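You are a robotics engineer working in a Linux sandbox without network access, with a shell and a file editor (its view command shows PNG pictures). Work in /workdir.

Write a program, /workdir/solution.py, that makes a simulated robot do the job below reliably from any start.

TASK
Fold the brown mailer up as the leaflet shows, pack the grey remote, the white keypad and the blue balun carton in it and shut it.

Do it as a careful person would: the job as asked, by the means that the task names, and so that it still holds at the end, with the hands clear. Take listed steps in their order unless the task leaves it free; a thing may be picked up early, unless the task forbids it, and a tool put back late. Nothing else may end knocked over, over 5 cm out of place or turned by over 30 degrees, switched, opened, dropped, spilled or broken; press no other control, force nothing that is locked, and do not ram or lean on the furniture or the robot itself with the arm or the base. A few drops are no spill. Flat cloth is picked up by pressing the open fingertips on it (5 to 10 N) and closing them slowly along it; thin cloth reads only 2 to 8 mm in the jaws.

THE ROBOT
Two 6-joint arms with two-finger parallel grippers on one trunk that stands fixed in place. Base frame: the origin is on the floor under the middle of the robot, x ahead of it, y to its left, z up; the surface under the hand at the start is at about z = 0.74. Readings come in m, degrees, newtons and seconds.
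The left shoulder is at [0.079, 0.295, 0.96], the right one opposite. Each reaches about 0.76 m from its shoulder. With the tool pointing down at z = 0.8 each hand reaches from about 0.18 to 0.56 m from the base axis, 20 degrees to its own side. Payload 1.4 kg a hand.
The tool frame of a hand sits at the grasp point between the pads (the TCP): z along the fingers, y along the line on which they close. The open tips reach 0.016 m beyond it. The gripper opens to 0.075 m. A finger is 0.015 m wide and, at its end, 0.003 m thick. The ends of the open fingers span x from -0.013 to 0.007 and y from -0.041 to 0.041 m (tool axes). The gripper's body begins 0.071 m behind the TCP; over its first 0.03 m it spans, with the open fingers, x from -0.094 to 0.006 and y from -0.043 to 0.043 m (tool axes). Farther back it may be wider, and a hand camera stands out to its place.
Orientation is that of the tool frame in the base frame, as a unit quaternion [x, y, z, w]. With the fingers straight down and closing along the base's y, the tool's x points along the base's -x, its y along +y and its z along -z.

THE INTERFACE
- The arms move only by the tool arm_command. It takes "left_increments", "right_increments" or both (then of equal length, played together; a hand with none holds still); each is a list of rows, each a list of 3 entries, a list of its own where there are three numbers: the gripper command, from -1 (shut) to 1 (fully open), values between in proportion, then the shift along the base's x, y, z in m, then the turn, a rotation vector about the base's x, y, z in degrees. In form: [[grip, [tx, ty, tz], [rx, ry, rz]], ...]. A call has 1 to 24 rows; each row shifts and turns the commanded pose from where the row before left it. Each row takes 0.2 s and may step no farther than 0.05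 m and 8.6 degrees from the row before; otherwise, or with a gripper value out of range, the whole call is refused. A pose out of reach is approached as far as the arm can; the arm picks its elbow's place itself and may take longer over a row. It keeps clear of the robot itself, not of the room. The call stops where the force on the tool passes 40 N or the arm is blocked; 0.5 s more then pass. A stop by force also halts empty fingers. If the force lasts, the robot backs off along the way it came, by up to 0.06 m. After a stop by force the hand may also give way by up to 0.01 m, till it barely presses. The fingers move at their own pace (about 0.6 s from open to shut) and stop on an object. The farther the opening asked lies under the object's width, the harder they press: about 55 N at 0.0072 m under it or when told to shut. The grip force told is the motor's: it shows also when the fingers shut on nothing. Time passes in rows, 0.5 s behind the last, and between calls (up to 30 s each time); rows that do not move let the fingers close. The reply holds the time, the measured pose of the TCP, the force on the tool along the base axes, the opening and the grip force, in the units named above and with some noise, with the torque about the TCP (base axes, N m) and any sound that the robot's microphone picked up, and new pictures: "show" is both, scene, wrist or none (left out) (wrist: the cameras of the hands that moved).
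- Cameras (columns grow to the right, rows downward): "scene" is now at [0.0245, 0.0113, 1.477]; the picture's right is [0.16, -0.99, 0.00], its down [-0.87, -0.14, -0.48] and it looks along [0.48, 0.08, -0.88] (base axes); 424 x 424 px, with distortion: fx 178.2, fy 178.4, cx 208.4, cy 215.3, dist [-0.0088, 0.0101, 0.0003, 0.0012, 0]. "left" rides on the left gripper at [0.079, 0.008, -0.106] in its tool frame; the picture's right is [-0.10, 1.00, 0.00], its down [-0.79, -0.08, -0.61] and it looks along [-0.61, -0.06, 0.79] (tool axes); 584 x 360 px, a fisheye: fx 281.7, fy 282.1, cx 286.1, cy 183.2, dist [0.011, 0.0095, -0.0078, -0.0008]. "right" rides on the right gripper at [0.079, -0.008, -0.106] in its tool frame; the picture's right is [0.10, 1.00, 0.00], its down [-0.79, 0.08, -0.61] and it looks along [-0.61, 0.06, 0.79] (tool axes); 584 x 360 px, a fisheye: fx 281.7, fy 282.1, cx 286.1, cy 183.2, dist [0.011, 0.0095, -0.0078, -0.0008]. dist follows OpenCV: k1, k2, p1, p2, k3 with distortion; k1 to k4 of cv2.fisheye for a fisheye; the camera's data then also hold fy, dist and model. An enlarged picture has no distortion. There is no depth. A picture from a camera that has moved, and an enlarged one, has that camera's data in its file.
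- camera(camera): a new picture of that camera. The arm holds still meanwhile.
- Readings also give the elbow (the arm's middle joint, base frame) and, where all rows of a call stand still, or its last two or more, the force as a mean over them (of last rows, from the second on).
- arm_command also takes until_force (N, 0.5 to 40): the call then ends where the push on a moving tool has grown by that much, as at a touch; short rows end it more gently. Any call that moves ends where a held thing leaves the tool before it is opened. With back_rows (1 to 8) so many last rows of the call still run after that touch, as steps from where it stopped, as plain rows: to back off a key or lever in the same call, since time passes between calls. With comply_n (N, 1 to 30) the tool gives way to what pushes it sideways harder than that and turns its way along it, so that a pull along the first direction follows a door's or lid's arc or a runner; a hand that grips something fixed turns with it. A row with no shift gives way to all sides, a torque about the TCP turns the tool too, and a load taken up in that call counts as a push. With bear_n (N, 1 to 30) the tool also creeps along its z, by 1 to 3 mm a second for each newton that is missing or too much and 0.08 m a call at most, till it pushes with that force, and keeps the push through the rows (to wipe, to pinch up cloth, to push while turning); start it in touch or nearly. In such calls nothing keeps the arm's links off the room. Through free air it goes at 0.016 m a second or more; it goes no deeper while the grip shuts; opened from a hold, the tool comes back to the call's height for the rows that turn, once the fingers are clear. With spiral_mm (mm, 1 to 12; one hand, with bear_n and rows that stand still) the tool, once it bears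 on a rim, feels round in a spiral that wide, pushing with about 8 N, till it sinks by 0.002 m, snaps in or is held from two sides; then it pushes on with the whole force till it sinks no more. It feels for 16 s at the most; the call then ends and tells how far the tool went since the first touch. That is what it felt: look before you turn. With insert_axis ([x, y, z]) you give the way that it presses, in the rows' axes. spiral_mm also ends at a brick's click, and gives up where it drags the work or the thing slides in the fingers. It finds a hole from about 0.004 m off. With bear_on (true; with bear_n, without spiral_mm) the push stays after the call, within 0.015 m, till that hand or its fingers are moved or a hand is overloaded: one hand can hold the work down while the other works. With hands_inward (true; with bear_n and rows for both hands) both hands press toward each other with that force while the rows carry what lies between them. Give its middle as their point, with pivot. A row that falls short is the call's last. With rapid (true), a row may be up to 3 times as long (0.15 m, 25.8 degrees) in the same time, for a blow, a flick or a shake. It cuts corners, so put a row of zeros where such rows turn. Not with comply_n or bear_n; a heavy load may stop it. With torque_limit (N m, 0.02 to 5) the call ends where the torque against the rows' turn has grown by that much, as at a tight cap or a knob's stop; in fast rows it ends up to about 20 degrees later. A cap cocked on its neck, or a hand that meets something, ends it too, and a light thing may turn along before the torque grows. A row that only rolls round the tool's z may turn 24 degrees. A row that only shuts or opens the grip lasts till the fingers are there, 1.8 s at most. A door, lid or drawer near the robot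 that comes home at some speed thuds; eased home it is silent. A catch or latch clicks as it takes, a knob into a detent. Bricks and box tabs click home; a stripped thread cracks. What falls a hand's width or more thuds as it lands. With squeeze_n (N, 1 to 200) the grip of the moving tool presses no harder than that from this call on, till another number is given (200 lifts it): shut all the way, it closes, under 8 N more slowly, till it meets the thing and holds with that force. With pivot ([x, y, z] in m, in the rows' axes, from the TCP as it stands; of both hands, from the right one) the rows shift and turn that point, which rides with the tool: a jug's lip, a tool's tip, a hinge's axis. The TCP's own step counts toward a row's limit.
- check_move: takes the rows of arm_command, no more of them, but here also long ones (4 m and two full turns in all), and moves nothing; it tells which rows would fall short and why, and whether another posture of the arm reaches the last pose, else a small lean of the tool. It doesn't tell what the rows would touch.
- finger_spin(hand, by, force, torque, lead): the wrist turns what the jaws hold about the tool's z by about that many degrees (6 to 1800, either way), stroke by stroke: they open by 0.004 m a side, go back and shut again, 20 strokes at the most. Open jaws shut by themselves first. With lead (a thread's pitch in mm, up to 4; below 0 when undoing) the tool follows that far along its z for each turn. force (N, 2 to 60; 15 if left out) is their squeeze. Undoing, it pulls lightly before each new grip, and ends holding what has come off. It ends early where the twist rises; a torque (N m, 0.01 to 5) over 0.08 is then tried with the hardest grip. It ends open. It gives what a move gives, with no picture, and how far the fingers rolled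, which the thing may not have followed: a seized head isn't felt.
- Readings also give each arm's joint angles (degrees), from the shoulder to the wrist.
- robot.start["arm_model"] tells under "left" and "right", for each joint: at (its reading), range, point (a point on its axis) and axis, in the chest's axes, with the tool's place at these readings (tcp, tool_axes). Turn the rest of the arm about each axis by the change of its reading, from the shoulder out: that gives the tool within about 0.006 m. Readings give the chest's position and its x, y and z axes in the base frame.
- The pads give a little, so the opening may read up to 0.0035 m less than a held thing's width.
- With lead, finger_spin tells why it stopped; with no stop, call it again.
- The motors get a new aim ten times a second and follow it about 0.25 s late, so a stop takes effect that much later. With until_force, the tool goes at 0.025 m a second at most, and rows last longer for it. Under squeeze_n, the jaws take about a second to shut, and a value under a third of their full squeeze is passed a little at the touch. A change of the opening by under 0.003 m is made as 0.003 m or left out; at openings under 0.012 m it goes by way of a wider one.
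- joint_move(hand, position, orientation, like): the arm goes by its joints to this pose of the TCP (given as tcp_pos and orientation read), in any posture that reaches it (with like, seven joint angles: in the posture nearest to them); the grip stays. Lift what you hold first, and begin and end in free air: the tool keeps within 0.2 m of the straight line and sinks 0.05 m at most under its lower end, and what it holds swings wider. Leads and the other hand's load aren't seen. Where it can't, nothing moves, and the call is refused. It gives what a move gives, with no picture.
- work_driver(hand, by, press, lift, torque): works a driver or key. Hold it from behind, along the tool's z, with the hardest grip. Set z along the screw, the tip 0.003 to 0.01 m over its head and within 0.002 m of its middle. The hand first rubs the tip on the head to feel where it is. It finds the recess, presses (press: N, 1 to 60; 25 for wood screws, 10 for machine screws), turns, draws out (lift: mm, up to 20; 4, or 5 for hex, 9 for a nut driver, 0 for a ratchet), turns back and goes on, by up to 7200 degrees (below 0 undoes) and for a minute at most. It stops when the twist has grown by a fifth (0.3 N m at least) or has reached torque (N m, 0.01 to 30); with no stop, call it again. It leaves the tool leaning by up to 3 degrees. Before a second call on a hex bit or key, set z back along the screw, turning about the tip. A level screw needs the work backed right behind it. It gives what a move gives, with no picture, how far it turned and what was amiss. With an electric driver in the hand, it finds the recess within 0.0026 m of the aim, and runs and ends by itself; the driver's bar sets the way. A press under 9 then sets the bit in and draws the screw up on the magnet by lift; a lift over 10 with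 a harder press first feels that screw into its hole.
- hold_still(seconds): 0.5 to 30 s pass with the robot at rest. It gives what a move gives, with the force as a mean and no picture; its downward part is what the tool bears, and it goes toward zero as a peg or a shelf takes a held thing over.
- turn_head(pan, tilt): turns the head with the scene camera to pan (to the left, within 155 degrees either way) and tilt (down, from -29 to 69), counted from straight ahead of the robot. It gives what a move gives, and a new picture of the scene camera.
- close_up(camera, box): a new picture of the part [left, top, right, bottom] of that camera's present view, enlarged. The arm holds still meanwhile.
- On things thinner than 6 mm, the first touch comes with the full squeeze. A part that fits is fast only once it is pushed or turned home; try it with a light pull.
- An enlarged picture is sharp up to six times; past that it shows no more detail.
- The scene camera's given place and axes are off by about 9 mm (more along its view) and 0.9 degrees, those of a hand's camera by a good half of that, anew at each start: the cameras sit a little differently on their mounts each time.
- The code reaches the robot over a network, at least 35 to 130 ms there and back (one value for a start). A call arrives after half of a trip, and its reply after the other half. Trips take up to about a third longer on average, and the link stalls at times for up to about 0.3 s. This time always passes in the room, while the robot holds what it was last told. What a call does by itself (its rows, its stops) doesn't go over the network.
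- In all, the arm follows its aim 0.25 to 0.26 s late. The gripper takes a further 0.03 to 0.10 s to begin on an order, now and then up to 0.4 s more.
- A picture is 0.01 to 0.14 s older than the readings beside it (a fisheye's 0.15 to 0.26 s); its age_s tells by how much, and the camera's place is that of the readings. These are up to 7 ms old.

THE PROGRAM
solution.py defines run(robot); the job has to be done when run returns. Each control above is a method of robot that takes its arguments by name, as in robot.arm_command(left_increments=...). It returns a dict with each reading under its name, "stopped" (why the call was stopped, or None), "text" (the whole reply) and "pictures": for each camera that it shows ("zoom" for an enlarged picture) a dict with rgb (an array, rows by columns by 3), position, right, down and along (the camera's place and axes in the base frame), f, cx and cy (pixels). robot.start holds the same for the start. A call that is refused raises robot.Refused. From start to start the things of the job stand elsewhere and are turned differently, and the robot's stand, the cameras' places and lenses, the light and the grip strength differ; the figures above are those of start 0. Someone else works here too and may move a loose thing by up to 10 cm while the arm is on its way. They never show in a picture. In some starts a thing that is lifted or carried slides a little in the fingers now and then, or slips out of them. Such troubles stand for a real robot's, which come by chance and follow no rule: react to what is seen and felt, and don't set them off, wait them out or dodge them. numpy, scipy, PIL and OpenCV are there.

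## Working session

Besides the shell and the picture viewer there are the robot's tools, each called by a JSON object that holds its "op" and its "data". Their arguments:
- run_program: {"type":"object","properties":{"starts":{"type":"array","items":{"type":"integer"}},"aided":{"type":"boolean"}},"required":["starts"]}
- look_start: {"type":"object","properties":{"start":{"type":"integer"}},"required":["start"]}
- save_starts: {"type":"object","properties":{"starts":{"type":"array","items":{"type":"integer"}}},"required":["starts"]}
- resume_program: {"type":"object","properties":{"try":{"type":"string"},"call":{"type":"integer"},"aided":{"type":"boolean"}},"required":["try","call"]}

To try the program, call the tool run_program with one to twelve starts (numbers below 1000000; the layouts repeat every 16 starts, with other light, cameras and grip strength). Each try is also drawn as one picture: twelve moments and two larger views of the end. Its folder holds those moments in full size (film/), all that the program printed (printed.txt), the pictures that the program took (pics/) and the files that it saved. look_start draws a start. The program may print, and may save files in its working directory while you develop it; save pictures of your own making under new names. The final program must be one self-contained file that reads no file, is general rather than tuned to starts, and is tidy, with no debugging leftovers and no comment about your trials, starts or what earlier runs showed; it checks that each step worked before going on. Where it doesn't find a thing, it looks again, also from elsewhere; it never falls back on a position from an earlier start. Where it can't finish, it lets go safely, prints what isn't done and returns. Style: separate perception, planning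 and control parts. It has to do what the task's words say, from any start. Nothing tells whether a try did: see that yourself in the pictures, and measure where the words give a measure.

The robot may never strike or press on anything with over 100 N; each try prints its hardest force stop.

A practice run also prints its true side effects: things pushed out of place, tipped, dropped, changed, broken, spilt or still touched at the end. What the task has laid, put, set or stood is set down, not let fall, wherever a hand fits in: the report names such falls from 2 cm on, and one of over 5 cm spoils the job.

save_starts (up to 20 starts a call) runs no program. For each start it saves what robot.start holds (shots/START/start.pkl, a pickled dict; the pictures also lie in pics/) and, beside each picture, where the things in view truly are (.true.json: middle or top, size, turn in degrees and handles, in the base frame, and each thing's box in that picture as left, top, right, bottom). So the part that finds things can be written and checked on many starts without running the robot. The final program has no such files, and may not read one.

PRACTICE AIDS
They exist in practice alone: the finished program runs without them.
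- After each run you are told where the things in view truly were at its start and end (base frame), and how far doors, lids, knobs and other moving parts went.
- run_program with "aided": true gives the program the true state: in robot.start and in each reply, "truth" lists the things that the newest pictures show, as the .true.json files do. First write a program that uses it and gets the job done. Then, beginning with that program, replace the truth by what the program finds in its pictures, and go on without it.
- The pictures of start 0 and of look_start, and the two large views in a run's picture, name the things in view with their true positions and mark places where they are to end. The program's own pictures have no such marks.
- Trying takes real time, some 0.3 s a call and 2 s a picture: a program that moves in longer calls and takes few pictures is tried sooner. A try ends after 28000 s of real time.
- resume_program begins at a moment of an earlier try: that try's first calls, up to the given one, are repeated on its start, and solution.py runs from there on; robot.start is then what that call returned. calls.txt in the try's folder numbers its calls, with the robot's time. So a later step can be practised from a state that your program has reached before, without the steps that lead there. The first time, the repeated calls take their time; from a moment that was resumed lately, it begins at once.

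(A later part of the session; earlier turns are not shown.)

```bash
cd /workdir; python3 dev/s.py
```

```text
109_start88 [keypad packed #380: miss1] [balun carton packed #408: take*7 withdraw*6 !the balun carton is not where the hand can take it !the balun carton is not where the hand can take it !the balun carton is not where the hand can take it !the balun carton is not where the hand can take it !the balun carton is not where the hand can take it !the balun carton is not where the hand can take it] [left wing folded #519: fold_wing*2] => DONE #602 t1087 cpu107
109_start89 [blank in middle #107: slide*2] [keypad packed #424: take*2 miss2] => DONE #616 t1125 cpu103
109_start93 [blank in middle #54: slide*3] [remote packed #352: take*2] [keypad packed #408: take*2 miss2] [left wing folded #517: fold_wing*2] [shut #587: shut*4 q0.32 e27] => DONE #686 t1271 cpu107
109_start95 [blank in middle #108: slide*3] [keypad packed #435: take*2 !stopped in row 2 (right hand): the held thing left the tool miss2] [left wing folded #541: fold_wing*2] [lid folded #594: e5] => DONE #633 t1133 cpu108
109_start106 [remote stow #94: take*2 put_down*2] [blank in middle #148: slide*3] [keypad packed #477: miss1] [balun carton packed #504: take*2] => DONE #662 t1162 cpu109
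109_start108 [remote stow #54: take*2 put_down*2] [blank in middle #106: slide*6] [remote packed #450: take*2 !the jaws did not shut across the remote miss1] [keypad packed #500: miss1] [left wing folded #577: e5] => DONE #660 t1178 cpu114
```

```bash
cd /workdir; ls; wc -l src/*.py; ls runs | tail -20; cat dev/mk.sh
```

```text
__pycache__
dev
pics
runs
shots
solution.py
src
src_094
start0
   239 src/a_geom.py
    83 src/b_model.py
   194 src/c1_vision.py
    55 src/c2_calibration.py
   156 src/c3_table.py
   105 src/c4_tracker.py
   137 src/c5_eyes.py
   108 src/d1_routes.py
   153 src/d2_table_moves.py
   173 src/d3_fold_poses.py
   131 src/e_control.py
   410 src/f_hands.py
   322 src/g_job.py
  2266 total
100_start71
101_start71
102_start85
102_start87
102_start90
102_start91
102_start92
102_start94
103_start90
104_start90
105_start90
106_start90
107_start90
108_start90
109_start106
109_start108
109_start88
109_start89
109_start93
109_start95
#!/bin/bash
# mk.sh UPTO [statefile|-] [extra files]
cd /workdir; U=${1:-99}; S=${2:--}; shift; shift
( cat src/*.py dev/rec.py dev/wrap.py; echo "UPTO=$U"; if [ "$S" = - ]; then echo "STATE=None"; else echo "STATE='$(cat $S)'"; fi; [ $# -gt 0 ] && cat "$@" ) > solution.py; python3 -m py_compile solution.py
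```

```bash
cd /workdir; cat src/g_job.py
```

```text
# ---------------------------------------------------------------------------
# The job
# ---------------------------------------------------------------------------

class Unfinished(Exception):
    """A step failed again and again."""


PITCHES = (0, -15, 15, -30, 30)
HEAD_TURNS = ((0, 60), (12, 55), (-12, 55), (0, 64))


class Job:
    def __init__(self, robot):
        self.arms = Arms(robot)
        self.eyes = Eyes(robot, self.arms)
        self.hands = Hands(self.arms, self.eyes)
        self.calibrated, self.reserved = False, None
        self.latched, self.packed, self.inside = set(), [], None

    def steps(self):
        return [('find the mailer and the items', self.get_bearings),
                ('make room for the mailer', self.make_room),
                ('fold the front wall', self.fold_front),
                ('fold the back wall', self.fold_back),
                ('fold the ears', self.fold_ears),
                ('fold and lock the side walls', self.lock_sides),
                ('pack the items', self.pack),
                ("fold the lid's tuck and wings", self.fold_lid_flaps),
                ('shut the mailer', self.shut)]

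    def insist(self, what, done, act, look, tries=4):
        """Acts and looks until something is done. After a setback the hands let go and the eyes start afresh."""
        for attempt in range(tries):
            if done():
                return
            try:
                act(attempt)
                look()
            except Setback as setback:
                print(f'Setback, {what}: {setback}')
                self.hands.withdraw()
                try:
                    look()
                except Setback as setback:
                    print(f'Setback, {what}: {setback}')
        if not done():
            raise Unfinished(what)

    def insist_on_fold(self, name, least, act, loose, tries=4):
        what = f'the {name} folded' if isinstance(name, str) else f'the {HAND_NAME[name[1]]} {name[0]} folded'
        self.insist(what, lambda: self.eyes.folds[name] >= least, act,
                    lambda: self.eyes.look({name: least + 10}, {}, loose={name: (-10, 110), **loose}), tries)

    def search_missing(self):
        for item in ITEMS:
            if item not in self.eyes.items and item not in self.packed:
                self.hands.search(item)

    def survey(self):
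        self.hands.stand_aside()
        self.eyes.find_blank()
        self.eyes.survey()
        self.reserved = work_area(self.eyes.plan, self.eyes.place)
        if self.calibrated:
            self.search_missing()

    def get_bearings(self):
        eyes, hands = self.eyes, self.hands

        def calibrate(attempt):
            eyes.turn_head(*HEAD_TURNS[attempt])
            self.survey()
            self.arms.errors = eyes.calibrate(hands.look_round())
            for side in SIDES:
                self.arms.take_stock(side)
            self.calibrated = True

        self.insist('the arms calibrated', lambda: self.calibrated, calibrate, lambda: None)
        eyes.items.clear()

    def allowed_cells(self, item):
        plan = self.eyes.plan
        taken = plan.covered([place(item_corners(other)) for other, place in self.eyes.items.items() if other != item], 28)
        return (cv2.erode(self.eyes.free.astype(np.uint8), plan.disc(12)) > 0) & ~taken

    def nearer_first(self, item):
        return sorted(SIDES, key=lambda s: norm(self.eyes.items[item].p - shoulder(s)))

    def packing_side(self, item):
        sides = self.nearer_first(item) if item in self.eyes.items else []
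        return next((s for s in sides if best_grip(self.hands.room(s), self.eyes.items[item])), None)

    def is_stowed(self, item):
        return item in self.eyes.items and not self.reserved[self.eyes.plan.cells(self.eyes.items[item](footprint(item, -6)))].any()

    def stow(self, item):
        """Brings an item a step nearer to a place out of the mailer's way, if it can be one where a hand takes it from straight above.
        One that is too far off is drawn nearer first; one with no room on its side is laid on the flat blank for the other hand."""
        eyes, hands = self.eyes, self.hands
        if item not in eyes.items:
            raise Setback(f'the {item} is not to be seen')
        place, rooms = eyes.items[item], {s: hands.room(s) for s in SIDES}
        grips = {s: best_grip(rooms[s], place, PITCHES) for s in self.nearer_first(item)}
        takers = [s for s in grips if grips[s]]
        if not takers:
            side, top = next(iter(grips)), place.p + ITEM_HEIGHT * UP
            pull = unit((vec(400, -250 * side, 0) - top) * (1, 1, 0))
            return hands.slide({side: pressing_path(side, [top + t * pull for t in np.linspace(-8, 70, 13)])[0]}, 11)
        clear = free_places(item, eyes.plan, self.allowed_cells(item) & ~self.reserved, place.p[:2])
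        options = [(clear, s, s, pitches) for pitches in ((0,), PITCHES) for s in takers]
        if eyes.folds['front'] < 20:
            options += [(free_places(item, eyes.plan, self.allowed_cells(item), vec(400, 0)), s, -s, (0,)) for s in takers]
        for places, side, next_side, pitches in options:
            goal = stowing_place(places, rooms[side], grips[side], rooms[next_side], pitches)
            if goal:
                hands.take(side, item, PITCHES)
                held = hands.load[3]
                hands.put_down(goal if np.trace(held.R.T @ grips[side].R) > 1 else goal @ Pose(turn_z(180)))
                return hands.stand_aside()
        raise Setback(f'there is no place for the {item}')

    def stow_all(self):
        self.insist('the items found', lambda: len(self.eyes.items) == len(ITEMS), lambda _: self.survey(), lambda: None)
        for item in sorted(ITEMS, key=lambda item: norm(self.eyes.items[item].p - WALLS_PLACE.p), reverse=True):
            self.insist(f'the {item} out of the way', lambda: self.is_stowed(item), lambda _: self.stow(item), self.survey, tries=8)

    def make_room(self):
        eyes, hands = self.eyes, self.hands

        def drag(_):
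            hands.slide(drag_paths(eyes.place, *drag_stroke(eyes.place), eyes.front_edge()), 20)

        self.stow_all()
        self.insist('the blank in the middle', lambda: blank_is_placed(eyes.place), drag, eyes.find_blank, tries=16)
        self.survey()
        self.stow_all()

    def fold_front(self):
        eyes, hands = self.eyes, self.hands

        def act(attempt):
            start = eyes.folds['front']
            if start > 25:
                hands.press(-1, 'floor, clear of the front')
                hands.reach_round_front(start)
            else:
                hands.press(-1, 'back panel')
                if eyes.folds['back'] < 8:
                    eyes.look()
                    if not any(hands.peel(tilt, force) for tilt, force in ((4, 15), (4, 18), (6, 14))):
                        raise Setback('the front edge slipped off the finger')
                hands.reach_under_front()
                hands.press(-1, 'floor, clear of the front')
                eyes.look({'back': 14, 'front': 5}, loose={'back': (0, 30)})
            hands.fold_front(start)
            hands.rest(1)

        self.insist_on_fold('front', 60, act, {'back': (0, 30)}, tries=5)
        hands.rest(-1)

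    def fold_back(self):
        eyes, hands = self.eyes, self.hands

        def square_up():
            if not back_in_reach(eyes.place, eyes.fence):
                self.hold_wall(-1, back_place(eyes.fence))
                hands.rest(-1)
                eyes.look(loose={'front': (50, 100)})

        def lift(_):
            square_up()
            hands.press(1, 'floor, clear of the lid')
            eyes.look()
            hands.raise_back()
            hands.rest(-1)

        def bend(_):
            square_up()
            hands.press(1, 'side flap')
            eyes.look()
            hands.fold_back()
            hands.rest(-1)

        self.insist_on_fold('back', 38, lift, {})
        self.insist_on_fold('back', 74, bend, {'front': (40, 100)})
        hands.rest(1)

    def hold_wall(self, side, place=None):
        """Has a hand pinch the front wall, and the mailer stand at place."""
        eyes, hands = self.eyes, self.hands
        if hands.holds[side] != 'front wall':
            if hands.holds[-side]:
                hands.rest(-side)
                eyes.look(loose={'front': (50, 100)})
            hands.release(side)
            hands.pinch_wall(side)
            eyes.folds['front'] = 89.0
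            if place:
                hands.shift_mailer(side, place)
            eyes.look()

    def fold_ears(self):
        for side in SIDES:
            for wall in ('back', 'front'):
                def act(_):
                    self.hold_wall(-side, SIDES_PLACE)
                    self.hands.fold_ear(side, wall)
                    self.hands.rest(side)

                self.insist_on_fold((wall + ' ear', side), 72, act, {'back': (55, 100)})

    def lock_sides(self):
        eyes, hands = self.eyes, self.hands
        for side in (-1, 1):
            outer, top, inner = ((name, side) for name in ('outer', 'top', 'inner'))
            locked = {outer: 90.0, top: 88.0, inner: 92.0, 'front': 89.0, 'back': 89.0, ('front ear', side): 90.0, ('back ear', side): 90.0}

            def lift(_):
                self.hold_wall(-side, SIDES_PLACE)
                hands.raise_side(side)
                hands.rest(side)

            def roll(_):
                self.hold_wall(-side, SIDES_PLACE)
                if eyes.folds['back'] < 85:
                    hands.straighten_back(side)
                if hands.roll_side(side):
                    self.latched.add(side)
                hands.rest(side)

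            def look():
                eyes.look(locked, {outer: 52.0, top: 37.0, inner: 70.0}, {outer: 50.0, top: 10.0, inner: 10.0}, loose={outer: (30, 95)})
                if eyes.folds[outer] < 78:
                    self.latched.discard(side)

            self.insist_on_fold(outer, 30, lift, {})
            self.insist(f'the {HAND_NAME[side]} wall locked', lambda: side in self.latched, roll, look)
            eyes.settle_folds(locked)

    def pack(self):
        eyes, hands = self.eyes, self.hands

        def place_mailer(_):
            side = next((s for s in SIDES if hands.holds[s]), -1)
            self.hold_wall(side)
            hands.shift_mailer(side, goal)
            hands.rest(side)

        def look(item=None):
            hands.stand_aside()
            inside = eyes.look_inside()
            if item and inside[item] > self.inside[item] + 900:
                self.packed.append(item)
            self.inside = inside
            eyes.find_items([other for other in ITEMS if other not in self.packed])
            self.search_missing()

        def put_in(item):
            side = self.packing_side(item)
            if side is None:
                return self.stow(item)
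            hands.take(side, item)
            hands.put_in(len(self.packed))
            hands.rest(side)

        goal = packing_place(eyes.front_edge())
        self.insist('the mailer in place for packing', lambda: not any(hands.holds.values()) and norm(eyes.place.p - goal.p) < 12, place_mailer, look)
        self.reserved = packing_area(eyes.plan, eyes.place)
        for item in ITEMS:
            self.insist(f'the {item} packed', lambda: item in self.packed, lambda _: put_in(item), lambda: look(item), tries=7)

    def fold_lid_flaps(self):
        eyes, hands = self.eyes, self.hands

        def fold_tuck(_):
            hands.pinch_lid(-1)
            eyes.look()
            hands.fold_tuck(1)
            hands.rest(1)
            hands.rest(-1)

        self.insist_on_fold('tuck', 60, fold_tuck, {'lid': (-15, 30)})
        for side in (-1, 1):
            def fold_wing(_):
                self.hold_wall(-side)
                hands.fold_wing(side)
                hands.rest(side)

            self.insist_on_fold(('wing', side), 80, fold_wing, {'lid': (-15, 30)})
        hands.rest(-1)

    def shut(self):
        eyes, hands = self.eyes, self.hands

        def break_lid(_):
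            eyes.look()
            hands.break_lid(1)
            hands.rest(1)

        def act(_):
            hands.shut(1)
            hands.rest(-1)
            hands.rest(1)

        self.insist_on_fold('lid', 20, break_lid, {'lid': (-15, 55)})
        self.insist('shut', lambda: eyes.lid_is_shut, act, eyes.look_at_lid)


def run(robot):
    job = Job(robot)
    steps = job.steps()
    try:
        while steps:
            steps[0][1]()
            steps.pop(0)
        print('The mailer is folded, packed and shut.')
    except (Unfinished, Setback, robot.Refused) as trouble:
        job.hands.withdraw()
        print(f'Stopped at: {trouble}. Not done: ' + '; '.join(name for name, _ in steps) + '.')
```

```bash
cd /workdir; cat src/f_hands.py
```

```text
class Hands:
    """The single moves of the job. Each goes by what the eyes last saw."""

    def __init__(self, arms, eyes):
        self.arms, self.eyes = arms, eyes
        self.holds = dict.fromkeys(SIDES)
        self.load = None

    def poses(self, side):
        return Poses(side, self.eyes.place, self.eyes.folds)

    def room(self, side, gap=OPEN):
        other = arm_balls(-side, self.arms.tool(-side), self.arms.gap(-side))
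        return Room(side, gap, self.eyes.obstacles(), other)

    def go(self, side, opening, pose, settle=True):
        """Takes a free hand round whatever is in its way to a pose."""
        self.arms.move(side, opening, *self.room(side, opening).route(self.arms.aim[side], pose))
        if settle:
            self.arms.settle(side)

    def rest(self, side):
        if norm(self.arms.aim[side].p - rest_pose(side).p) > 30:
            self.release(side)
            self.go(side, self.arms.opening[side], rest_pose(side), settle=False)

    def stand_aside(self):
        self.arms.move_both({s: [aside_pose(s)] for s in SIDES})

    def release(self, side):
        """Ends a hold on the mailer."""
        hold, self.holds[side] = self.holds[side], None
        if hold == 'lid':
            self.arms.follow(side, 40)
            self.arms.shift(side, -105 * self.arms.aim[side].R[:, 2], speed=100)
        elif hold == 'front wall':
            self.arms.follow(side, 36)
            self.arms.shift(side, 75 * UP, speed=100)
        elif hold:
            self.arms.shift(side, (HOLDS[hold][1] + 5) * UP, speed=FAST)
            self.arms.take_stock(side)

    def withdraw(self):
        """After a setback: puts down what is held and takes both hands off the work."""
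        def free(side):
            if self.load and self.load[0] == side:
                self.put_down(self.load[2])
            elif not self.holds[side] and self.room(side, self.arms.gap(side)).clearance(self.arms.tool(side)) < 20:
                self.arms.shift(side, -50 * self.arms.aim[side].R[:, 2] + 15 * UP)
            self.rest(side)

        for side in sorted(SIDES, key=lambda s: bool(self.holds[s])):
            for _ in range(3):
                try:
                    free(side)
                    break
                except Setback:
                    self.load = None

    # The flat blank

    def look_round(self):
        """Both hands look at the blank from several sides. Gives the sightings."""
        sightings = []
        for side in SIDES:
            for pose in viewpoints(self.room(side), self.eyes.mounts[side], self.eyes.place((0, 50, 0)), 6):
                self.go(side, OPEN, pose, settle=False)
                view = self.eyes.hand_view(side)
                sightings.append((side, self.arms.read_tool(side), view))
            self.go(side, OPEN, aside_pose(side), settle=False)
        return sightings

    def slide(self, paths, force):
        """Presses shut fingers on something flat and draws it along."""
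        arms, pressing = self.arms, {}
        for side, path in paths.items():
            self.go(side, 0, path[0].shifted(45 * UP), settle=False)
            arms.move(side, path[0].shifted(18 * UP))
            height = arms.touch(side, 18)
            if height is None:
                raise Setback('the fingers met nothing to press on')
            path = [pose.shifted(arms.tool(side).p - path[0].p) for pose in path]
            pull = 0.4 * unit(path[-1].p - path[0].p)
            pressing[side] = [leaning(side, path[0], -force * UP)] + [leaning(side, pose, force * (pull - UP)) for pose in path]
        arms.move_both({s: path[:1] for s, path in pressing.items()}, CREEP)
        arms.move_both({s: path[1:] for s, path in pressing.items()}, 150)
        arms.move_both({s: [path[-1].shifted(45 * UP)] for s, path in paths.items()}, 100)
        for side in paths:
            arms.take_stock(side)
        arms.move_both({s: [rest_pose(s)] for s in paths})

    # The items

    def search(self, item):
        """Looks for an item with the hands' cameras."""
        for side in SIDES:
            found = False
            for pose in lookouts(side):
                if not found and self.room(side).clearance(pose) > SAFE:
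                    self.go(side, OPEN, pose, settle=False)
                    found = self.eyes.item_in_sight(side, item)
            self.rest(side)
            if found:
                return

    def _come_over(self, side, item, pitches):
        """Brings the open hand over an item. Gives the item's place and the grip for it."""
        place = self.eyes.items.get(item)
        grip = place and best_grip(self.room(side), place, pitches)
        if grip is None:
            raise Setback(f'the {item} is not where the hand can take it')
        self.go(side, OPEN, (place @ grip).shifted(85 * UP), settle=False)
        return place, grip

    def _come_round(self, side, item, pitches):
        """Lowers the open fingers on either side of an item, and looks on the way in case it is moved meanwhile."""
        arms, eyes = self.arms, self.eyes
        for chances_left in (3, 2, 1, 0):
            place, _ = self._come_over(side, item, pitches)
            if not eyes.item_below(side, item):
                self.rest(side)
                eyes.find_items([item])
            if chances_left and item in eyes.items and norm(eyes.items[item].p - place.p) > 25:
                continue
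            place, grip = self._come_over(side, item, pitches)
            arms.move(side, (place @ grip).shifted(22 * UP))
            arms.settle(side)
            arms.touch(side, 22)
            height = arms.tool(side).p[2] - (place @ grip).p[2]
            arms.follow(side, (place @ grip).shifted((height + 3.5) * UP))
            moved = chances_left > 1 and eyes.item_below(side, item, 0.7) and norm(eyes.items[item].p - place.p) > 14
            if height < 6 and not moved:
                return place, grip
            arms.shift(side, 50 * UP, speed=FAST)
        raise Setback(f'a finger came down on something beside the {item}')

    def take(self, side, item, pitches=(0,)):
        """Grips an item across its width and lifts it a little."""
        arms = self.arms
        place, grip = self._come_round(side, item, pitches)
        arms.follow(side, 0, squeeze_n=25)
        if not -6 < arms.gap(side) - ITEMS[item][1] < 3:
            arms.follow(side, OPEN, squeeze_n=200)
            raise Setback(f'the jaws did not shut across the {item}')
        del self.eyes.items[item]
        self.load = (side, item, place, grip)
        self.carry((place @ grip).shifted(32 * UP), speed=100)

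    def carry(self, *path, speed=150, **options):
        side, item = self.load[:2]
        try:
            ended = self.arms.move(side, *path, speed=speed, holding=True, **options)
            if self.arms.gap(side) < ITEMS[item][1] - 8:
                raise Setback(f'the {item} has slipped out of the fingers')
            return ended
        except Setback:
            if self.arms.gap(side) < ITEMS[item][1] - 8:
                self.load = None
                self.arms.follow(side, 30, squeeze_n=200)
            raise

    def put_down(self, place):
        side, item, _, grip = self.load
        self.carry(*level_path(side, self.arms.aim[side], (place @ grip).shifted(32 * UP)))
        self.carry((place @ grip).shifted(10 * UP), speed=SLOW)
        self.arms.touch(side, 10, 7, holding=True)
        self.load = None
        self.arms.follow(side, min(OPEN, ITEMS[item][1] + 18), squeeze_n=200)
        self.arms.shift(side, 60 * UP, speed=FAST)
        self.eyes.items[item] = place

    def put_in(self, level):
        """Lays the held item on the pile in the mailer."""
        side, item = self.load[:2]
        arms, poses = self.arms, self.poses(side)
        beside, height = poses.packing(62, 300, -20), 27 + level * ITEM_HEIGHT
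        self.carry(*level_path(side, arms.aim[side], beside), poses.packing(112, 195, -15), poses.packing(112, 0, -15))
        arms.settle(side)
        self.carry(poses.packing(100), speed=SLOW)
        for _ in range(2):
            if self.carry(poses.packing(height), speed=CREEP, until_force=10):
                break
        way_out = [poses.packing(80), poses.packing(108, 0, -15), poses.packing(112, 195, -15), poses.packing(112, 300, -30)]
        if arms.tool(side).p[2] - poses.packing(height).p[2] > 8:
            self.carry(*way_out[1:])
            raise Setback(f'something is in the way of the {item}')
        self.load = None
        arms.follow(side, arms.gap(side) + 8, squeeze_n=200)
        arms.move(side, *way_out, speed=150)

    # Holding the mailer

    def press(self, side, hold):
        """Presses the card to the table with the shut fingers and leaves them pressing."""
        if self.holds[side] == hold:
            return
        self.release(side)
        arms, poses = self.arms, self.poses(side)
        spot, over, R, force = HOLDS[hold]
        self.go(side, 0, poses.at(vec(*spot, over), R), settle=False)
        arms.move(side, poses.at(vec(*spot, 25), R))
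        arms.settle(side, 3, tries=1)
        self.holds[side] = hold
        if arms.touch(side, 25) is None:
            raise Setback('the fingers met nothing to press on')
        touched = poses.where(arms.tool(side))
        arms.follow(side, *(poses.at(touched, R, force=-share * force * UP) for share in (0.5, 1)), speed=30)
        arms.follow(side, arms.aim[side], arms.aim[side], bear_n=(3 - force) * R[2, 2], bear_on=True)

    def _pinch(self, side, hold):
        self.holds[side] = hold
        self.arms.follow(side, 0)
        if not 0.7 < self.arms.gap(side) < 4.5:
            raise Setback(f'the jaws did not shut on the {hold} alone')

    def pinch_wall(self, side):
        poses, angle = self.poses(side), self.eyes.folds['front']
        self.go(side, 44, poses.front_wall(angle, 70))
        self.arms.follow(side, poses.front_wall(angle))
        self._pinch(side, 'front wall')
        self.arms.follow(side, poses.front_wall())

    def shift_mailer(self, side, place):
        """Slides the mailer by its pinched front wall."""
        goal = Poses(side, place, self.eyes.folds)
        self.arms.follow(side, goal.front_wall(rise=3), goal.front_wall(), speed=70)
        self.eyes.place = place

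    def pinch_lid(self, side):
        poses = self.poses(side)
        self.go(side, *poses.lid_edge(70, 36, 20, 40, 73, out=105))
        self.arms.follow(side, poses.lid_edge(70, 36, 20, 40, 73)[1])
        self._pinch(side, 'lid')

    # Folding. Card springs back, so each crease is bent well past its angle and kept there for a while.

    def peel(self, tilt, force):
        """With the back panel held, pushes a finger against the front edge and lifts it by friction alone.
        That leaves a slight fold in the back crease, so that fingers fit under either end."""
        arms, poses = self.arms, self.poses(1)
        self.go(1, OPEN, poses.peel(vec(45, -134, 50), tilt))
        arms.move(1, poses.peel(vec(45, -134, 14), tilt))
        arms.touch(1, 14)
        down = poses.where(arms.tool(1), OPEN / 2)
        arms.follow(1, poses.peel(down, tilt, -4 * UP), poses.peel(down + (0, 18, 0), tilt, (0, 3, -4)), speed=CREEP)
        edge = np.minimum(poses.where(arms.tool(1), OPEN / 2), (np.inf, np.inf, down[2]))
        path, crease = [poses.peel(edge, tilt, (0, force, -9))] * 2, edge + (0, 179.5, 0)
        for angle in (1, 2, 3.5, 5, 8, 11, 16, 24, 32, 44):
            outward = spoke(90 - angle)
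            path.append(poses.peel(crease + 179.5 * outward, tilt, UP - force * outward))
        arms.follow(1, *path)
        lifted = (poses.where(arms.tool(1), OPEN / 2) - crease) @ outward > 169.5
        if lifted:
            arms.wait(4)
        arms.shift(1, poses.place.R @ (0, -50, 20), speed=FAST)
        return lifted

    def reach_under_front(self):
        """Slips a finger under the front, and with it makes sure of the slight fold in the back crease."""
        poses = self.poses(1)
        gap, under = poses.front(0, 32, rise=14, x=62)
        before = under.shifted(poses.place.R @ (9.8, -36.7, 0))
        self.go(1, gap, before.shifted(50 * UP))
        self.arms.move(1, before)
        self.arms.follow(1, under, *(poses.under_floor(angle, 2) for angle in (15, 30, 45)))
        self.arms.wait(7)
        self.arms.follow(1, *(poses.under_floor(angle) for angle in (30, 15)), under)
        self.arms.touch(1, 14)

    def reach_round_front(self, angle):
        poses = self.poses(1)
        self.go(1, *poses.front(angle, 90, rise=20))
        self.arms.follow(1, poses.front(angle, 85)[1], poses.front(angle)[1])

    def fold_front(self, start):
        poses, path = self.poses(1), []
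        for angle, radius in ((10, 33), (25, 38), (45, 44), (70, 47), (90, 47), (110, 47), (130, 47), (145, 47)):
            path += poses.front(angle, radius, 5) if angle > start else ()
        self.arms.follow(1, *path, speed=45)
        self.arms.wait(10)
        way_out = [poses.front(angle) for angle in (120, 95, 70)] + [poses.front(67, 85), poses.front(67, 85, rise=50)]
        self.arms.follow(1, *(pose for _, pose in way_out), speed=100)

    def raise_back(self):
        poses, start = self.poses(-1), max(16, self.eyes.folds['back'])
        self.go(-1, 60, poses.under_lid(start, x=165, lower=18).shifted(60 * UP))
        self.arms.follow(-1, poses.under_lid(start, x=165, lower=18), speed=100)
        self.arms.follow(-1, poses.under_lid(start, x=110, lower=18), poses.under_lid(start, 1))
        self.arms.follow(-1, *(poses.under_lid(angle, 2.5) for angle in (30, 45, 60, 75, 92) if angle > start), speed=70)
        self.arms.wait(8)
        self.arms.follow(-1, *(poses.under_lid(angle) for angle in (75, 60, 45)), poses.under_lid(45, x=180), speed=100)

    def fold_back(self):
        poses, start = self.poses(-1), self.eyes.folds['back'] - 3
        self.go(-1, 0, poses.behind_lid(start, x=BESIDE_WING, off=10))
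        self.arms.follow(-1, poses.behind_lid(start, off=10), speed=100)
        steps = ((60, 2.5), (75, 2.5), (90, 3), (105, 3), (120, 3.5), (135, 4), (148, 4))
        self.arms.follow(-1, *(poses.behind_lid(angle, force) for angle, force in steps if angle > start), speed=70)
        self.arms.wait(10)
        self.arms.follow(-1, *(poses.behind_lid(angle) for angle in (125, 105, 85, 75)), poses.behind_lid(75, x=BESIDE_WING), speed=100)

    def straighten_back(self, side):
        poses, start = self.poses(side), min(70, self.eyes.folds['back'])
        self.go(side, 0, poses.behind_wing(start, x=200, off=20))
        self.arms.follow(side, poses.behind_wing(start, off=20), speed=100)
        self.arms.follow(side, poses.behind_wing(80, 1), poses.behind_wing(97, 1))
        self.arms.wait(5)
        self.arms.follow(side, poses.behind_wing(72, off=15), poses.behind_wing(72, x=200, off=15), speed=100)

    def fold_ear(self, side, wall):
        arms, poses = self.arms, self.poses(side)
        if wall == 'back':
            self.go(side, 0, poses.ear(wall, -15, radius=85))
        else:
            self.go(side, 0, poses.ear(wall, -10, off=12).shifted(70 * UP))
        arms.follow(side, poses.ear(wall, -10, off=12), speed=120)
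        arms.follow(side, *(poses.ear(wall, angle, 2.5) for angle in (*range(15, 121, 15), 133, 148)), speed=70)
        arms.wait(10)
        clear = poses.ear(wall, 60, radius=80)
        arms.follow(side, *(poses.ear(wall, angle) for angle in (120, 95, 75, 60)), clear, clear.shifted(60 * UP), speed=100)

    def raise_side(self, side):
        """The holding hand tips the mailer, so that a finger fits under the side flap and can lift it."""
        arms, poses, held = self.arms, self.poses(side), self.arms.aim[-side]
        self.go(side, 0, poses.flap(270, 70), settle=False)
        arms.follow(-side, self.poses(-side).tipped(7) @ poses.place.inverse() @ held)
        arms.move(side, poses.flap(262, 16))
        arms.settle(side)
        arms.follow(side, poses.flap(255, 12), poses.flap(190, 12))
        arms.move_both({-side: [held], side: [poses.flap(160, 11)]}, SLOW)
        arms.follow(side, *(poses.outer_wall(angle) for angle in (15, 30, 45, 60, 77, 92)))
        arms.wait(5)
        arms.follow(side, poses.outer_wall(70, 0), poses.outer_wall(50, 0), poses.flap(200, 45, 45), poses.flap(270, 35, 45), speed=100)

    def roll_side(self, side):
        """Rolls the side flap over the ears and pushes its tabs into the floor. True where they were heard to click."""
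        arms, poses, clicks = self.arms, self.poses(side), self.arms.clicks
        self.go(side, *poses.roll(235, 80, 45, 69, 20))
        for step in ROLL_PATH:
            arms.follow(side, *poses.roll(*step, force=(-2, 0, 0) if step[0] < 60 else None), speed=50)
        for squeeze, push in ((13, 18), (16, 24), (11, 26)):
            arms.follow(side, *poses.roll(89, 21, 0, 0, 40))
            arms.wait(2)
            arms.follow(side, poses.roll(89, 22, 0, 8, 44)[1], squeeze_n=squeeze)
            for z, down in ((16, 0), (13, 5), (13, push - 6)):
                arms.follow(side, poses.roll(89, z, 0, 8, 46, (0, 0, -down))[1], speed=15)
            arms.follow(side, *poses.roll(90, 13, 0, 16, 46, (0, 0, -push)), squeeze_n=200)
            arms.wait(2)
            if arms.clicks > clicks:
                break
            arms.follow(side, poses.roll(89, 21, 0, 16, 40)[1])
        arms.follow(side, *poses.roll(85, 30, 0, 24, 46))
        arms.shift(side, -75 * arms.aim[side].R[:, 2])
        return arms.clicks > clicks

    def fold_tuck(self, side):
        """The stiff crease bends the wrist aside, so the finger's lag sets how hard it leans into the next step."""
        arms, poses, held = self.arms, self.poses(side), self.arms.aim[-side]
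        self.go(side, *poses.lid_edge(25, 157, -27, 56, 60, out=90))
        arms.follow(side, poses.lid_edge(25, 157, -27, 56, 50)[1], poses.lid_edge(25, 157, -8, 56, 50)[1])
        angle, force = -5.0, 8.0
        for _ in range(16):
            goal = min(angle + 18, 122)
            gap, pose = poses.tuck(goal, force)
            brace = leaning(-side, held, -poses.lid.R[:, 2] * force * max(cos(goal), 0), held.inverse()(pose(FINGERTIP)))
            arms.move_both({side: [gap, pose], -side: [brace]}, SLOW)
            _, along, inward = poses.where(arms.tool(side), gap / 2, poses.lid)
            angle = atan2(inward, along - 123.4 - LID_LENGTH)
            force = np.clip(force + 0.2 * (goal - angle), 3, 16)
            if angle > 117:
                break
        arms.wait(5)
        way_out = [poses.lid_edge(25, 112, 48, 56, 50), poses.lid_edge(25, 140, 48, 56, 50), poses.lid_edge(25, 140, 48, 56, 60, out=90)]
        arms.move_both({side: [pose for _, pose in way_out], -side: [held]}, SLOW)

    def fold_wing(self, side):
        arms, poses, held = self.arms, self.poses(side), self.arms.aim[-side]
        self.go(side, 0, poses.wing(-15, radius=90))
        arms.follow(side, poses.wing(-10, off=12), speed=120)
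        arms.follow(side, *(poses.wing(angle, 3.5) for angle in range(15, 121, 15)), speed=80)
        arms.move_both({side: [poses.wing(angle, force) for angle, force in ((135, 4), (150, 5), (165, 6), (175, 6))],
                        -side: [leaning(-side, held, -3 * poses.place.R[:, 1])]}, SLOW)
        arms.wait(4)
        arms.move_both({side: [poses.wing(angle) for angle in (150, 120, 95, 75, 60)] + [poses.wing(60, radius=85)], -side: [held]}, 100)

    def break_lid(self, side):
        arms, poses = self.arms, self.poses(side)
        self.go(side, *poses.lid_corner(0, gap=38, rise=50, behind=-40, to_front=15))
        arms.follow(side, poses.lid_corner(0, gap=38, rise=35, behind=12, to_front=0)[1])
        arms.settle(side)
        arms.follow(side, poses.lid_corner(0, gap=38, rise=2, behind=12)[1], *poses.lid_corner(0, behind=1))
        arms.follow(side, *(poses.lid_corner(*step)[1] for step in ((3, 8, 2), (8, 12, 2), (16, 12), (24, 11), (32, 9), (40, 8), (50, 7))), speed=40)
        arms.wait(6)
        arms.follow(side, *poses.lid_corner(35, gap=30), *poses.lid_corner(20, gap=40, rise=5), poses.lid_corner(20, gap=40, rise=35)[1])

    def shut(self, side):
        arms, lid, tuck = self.arms, self.poses(side), self.poses(-side)
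        start, bent_to = self.eyes.folds['lid'], self.eyes.folds['tuck']
        self.go(side, 0, lid.on_lid(start, along=130, off=25))
        arms.follow(side, lid.on_lid(start, off=12))
        arms.follow(side, lid.on_lid(start + 5, 2, 3), lid.on_lid(45, 5, 4), speed=40)
        self.go(-side, 0, tuck.on_tuck(45, bent_to, off=40))
        for a, b, force in ((45, bent_to, 2), (45, bent_to / 2 + 59, 4), (45, 118, 7), (52, 118, 7), (58, 118, 7), (64, 118, 7)):
            arms.move_both({side: [lid.on_lid(a, 8, 2)], -side: [tuck.on_tuck(a, b, force)]}, 40)
        arms.follow(-side, tuck.on_tuck(64, 95), tuck.on_tuck(64, 95, off=40).shifted(20 * UP))
        arms.follow(side, *(lid.on_lid(*step) for step in ((72, 11), (80, 12), (86, 13), (90, 15), (90, 24))), speed=30)
        arms.wait(10)
        arms.shift(side, 70 * UP)
```

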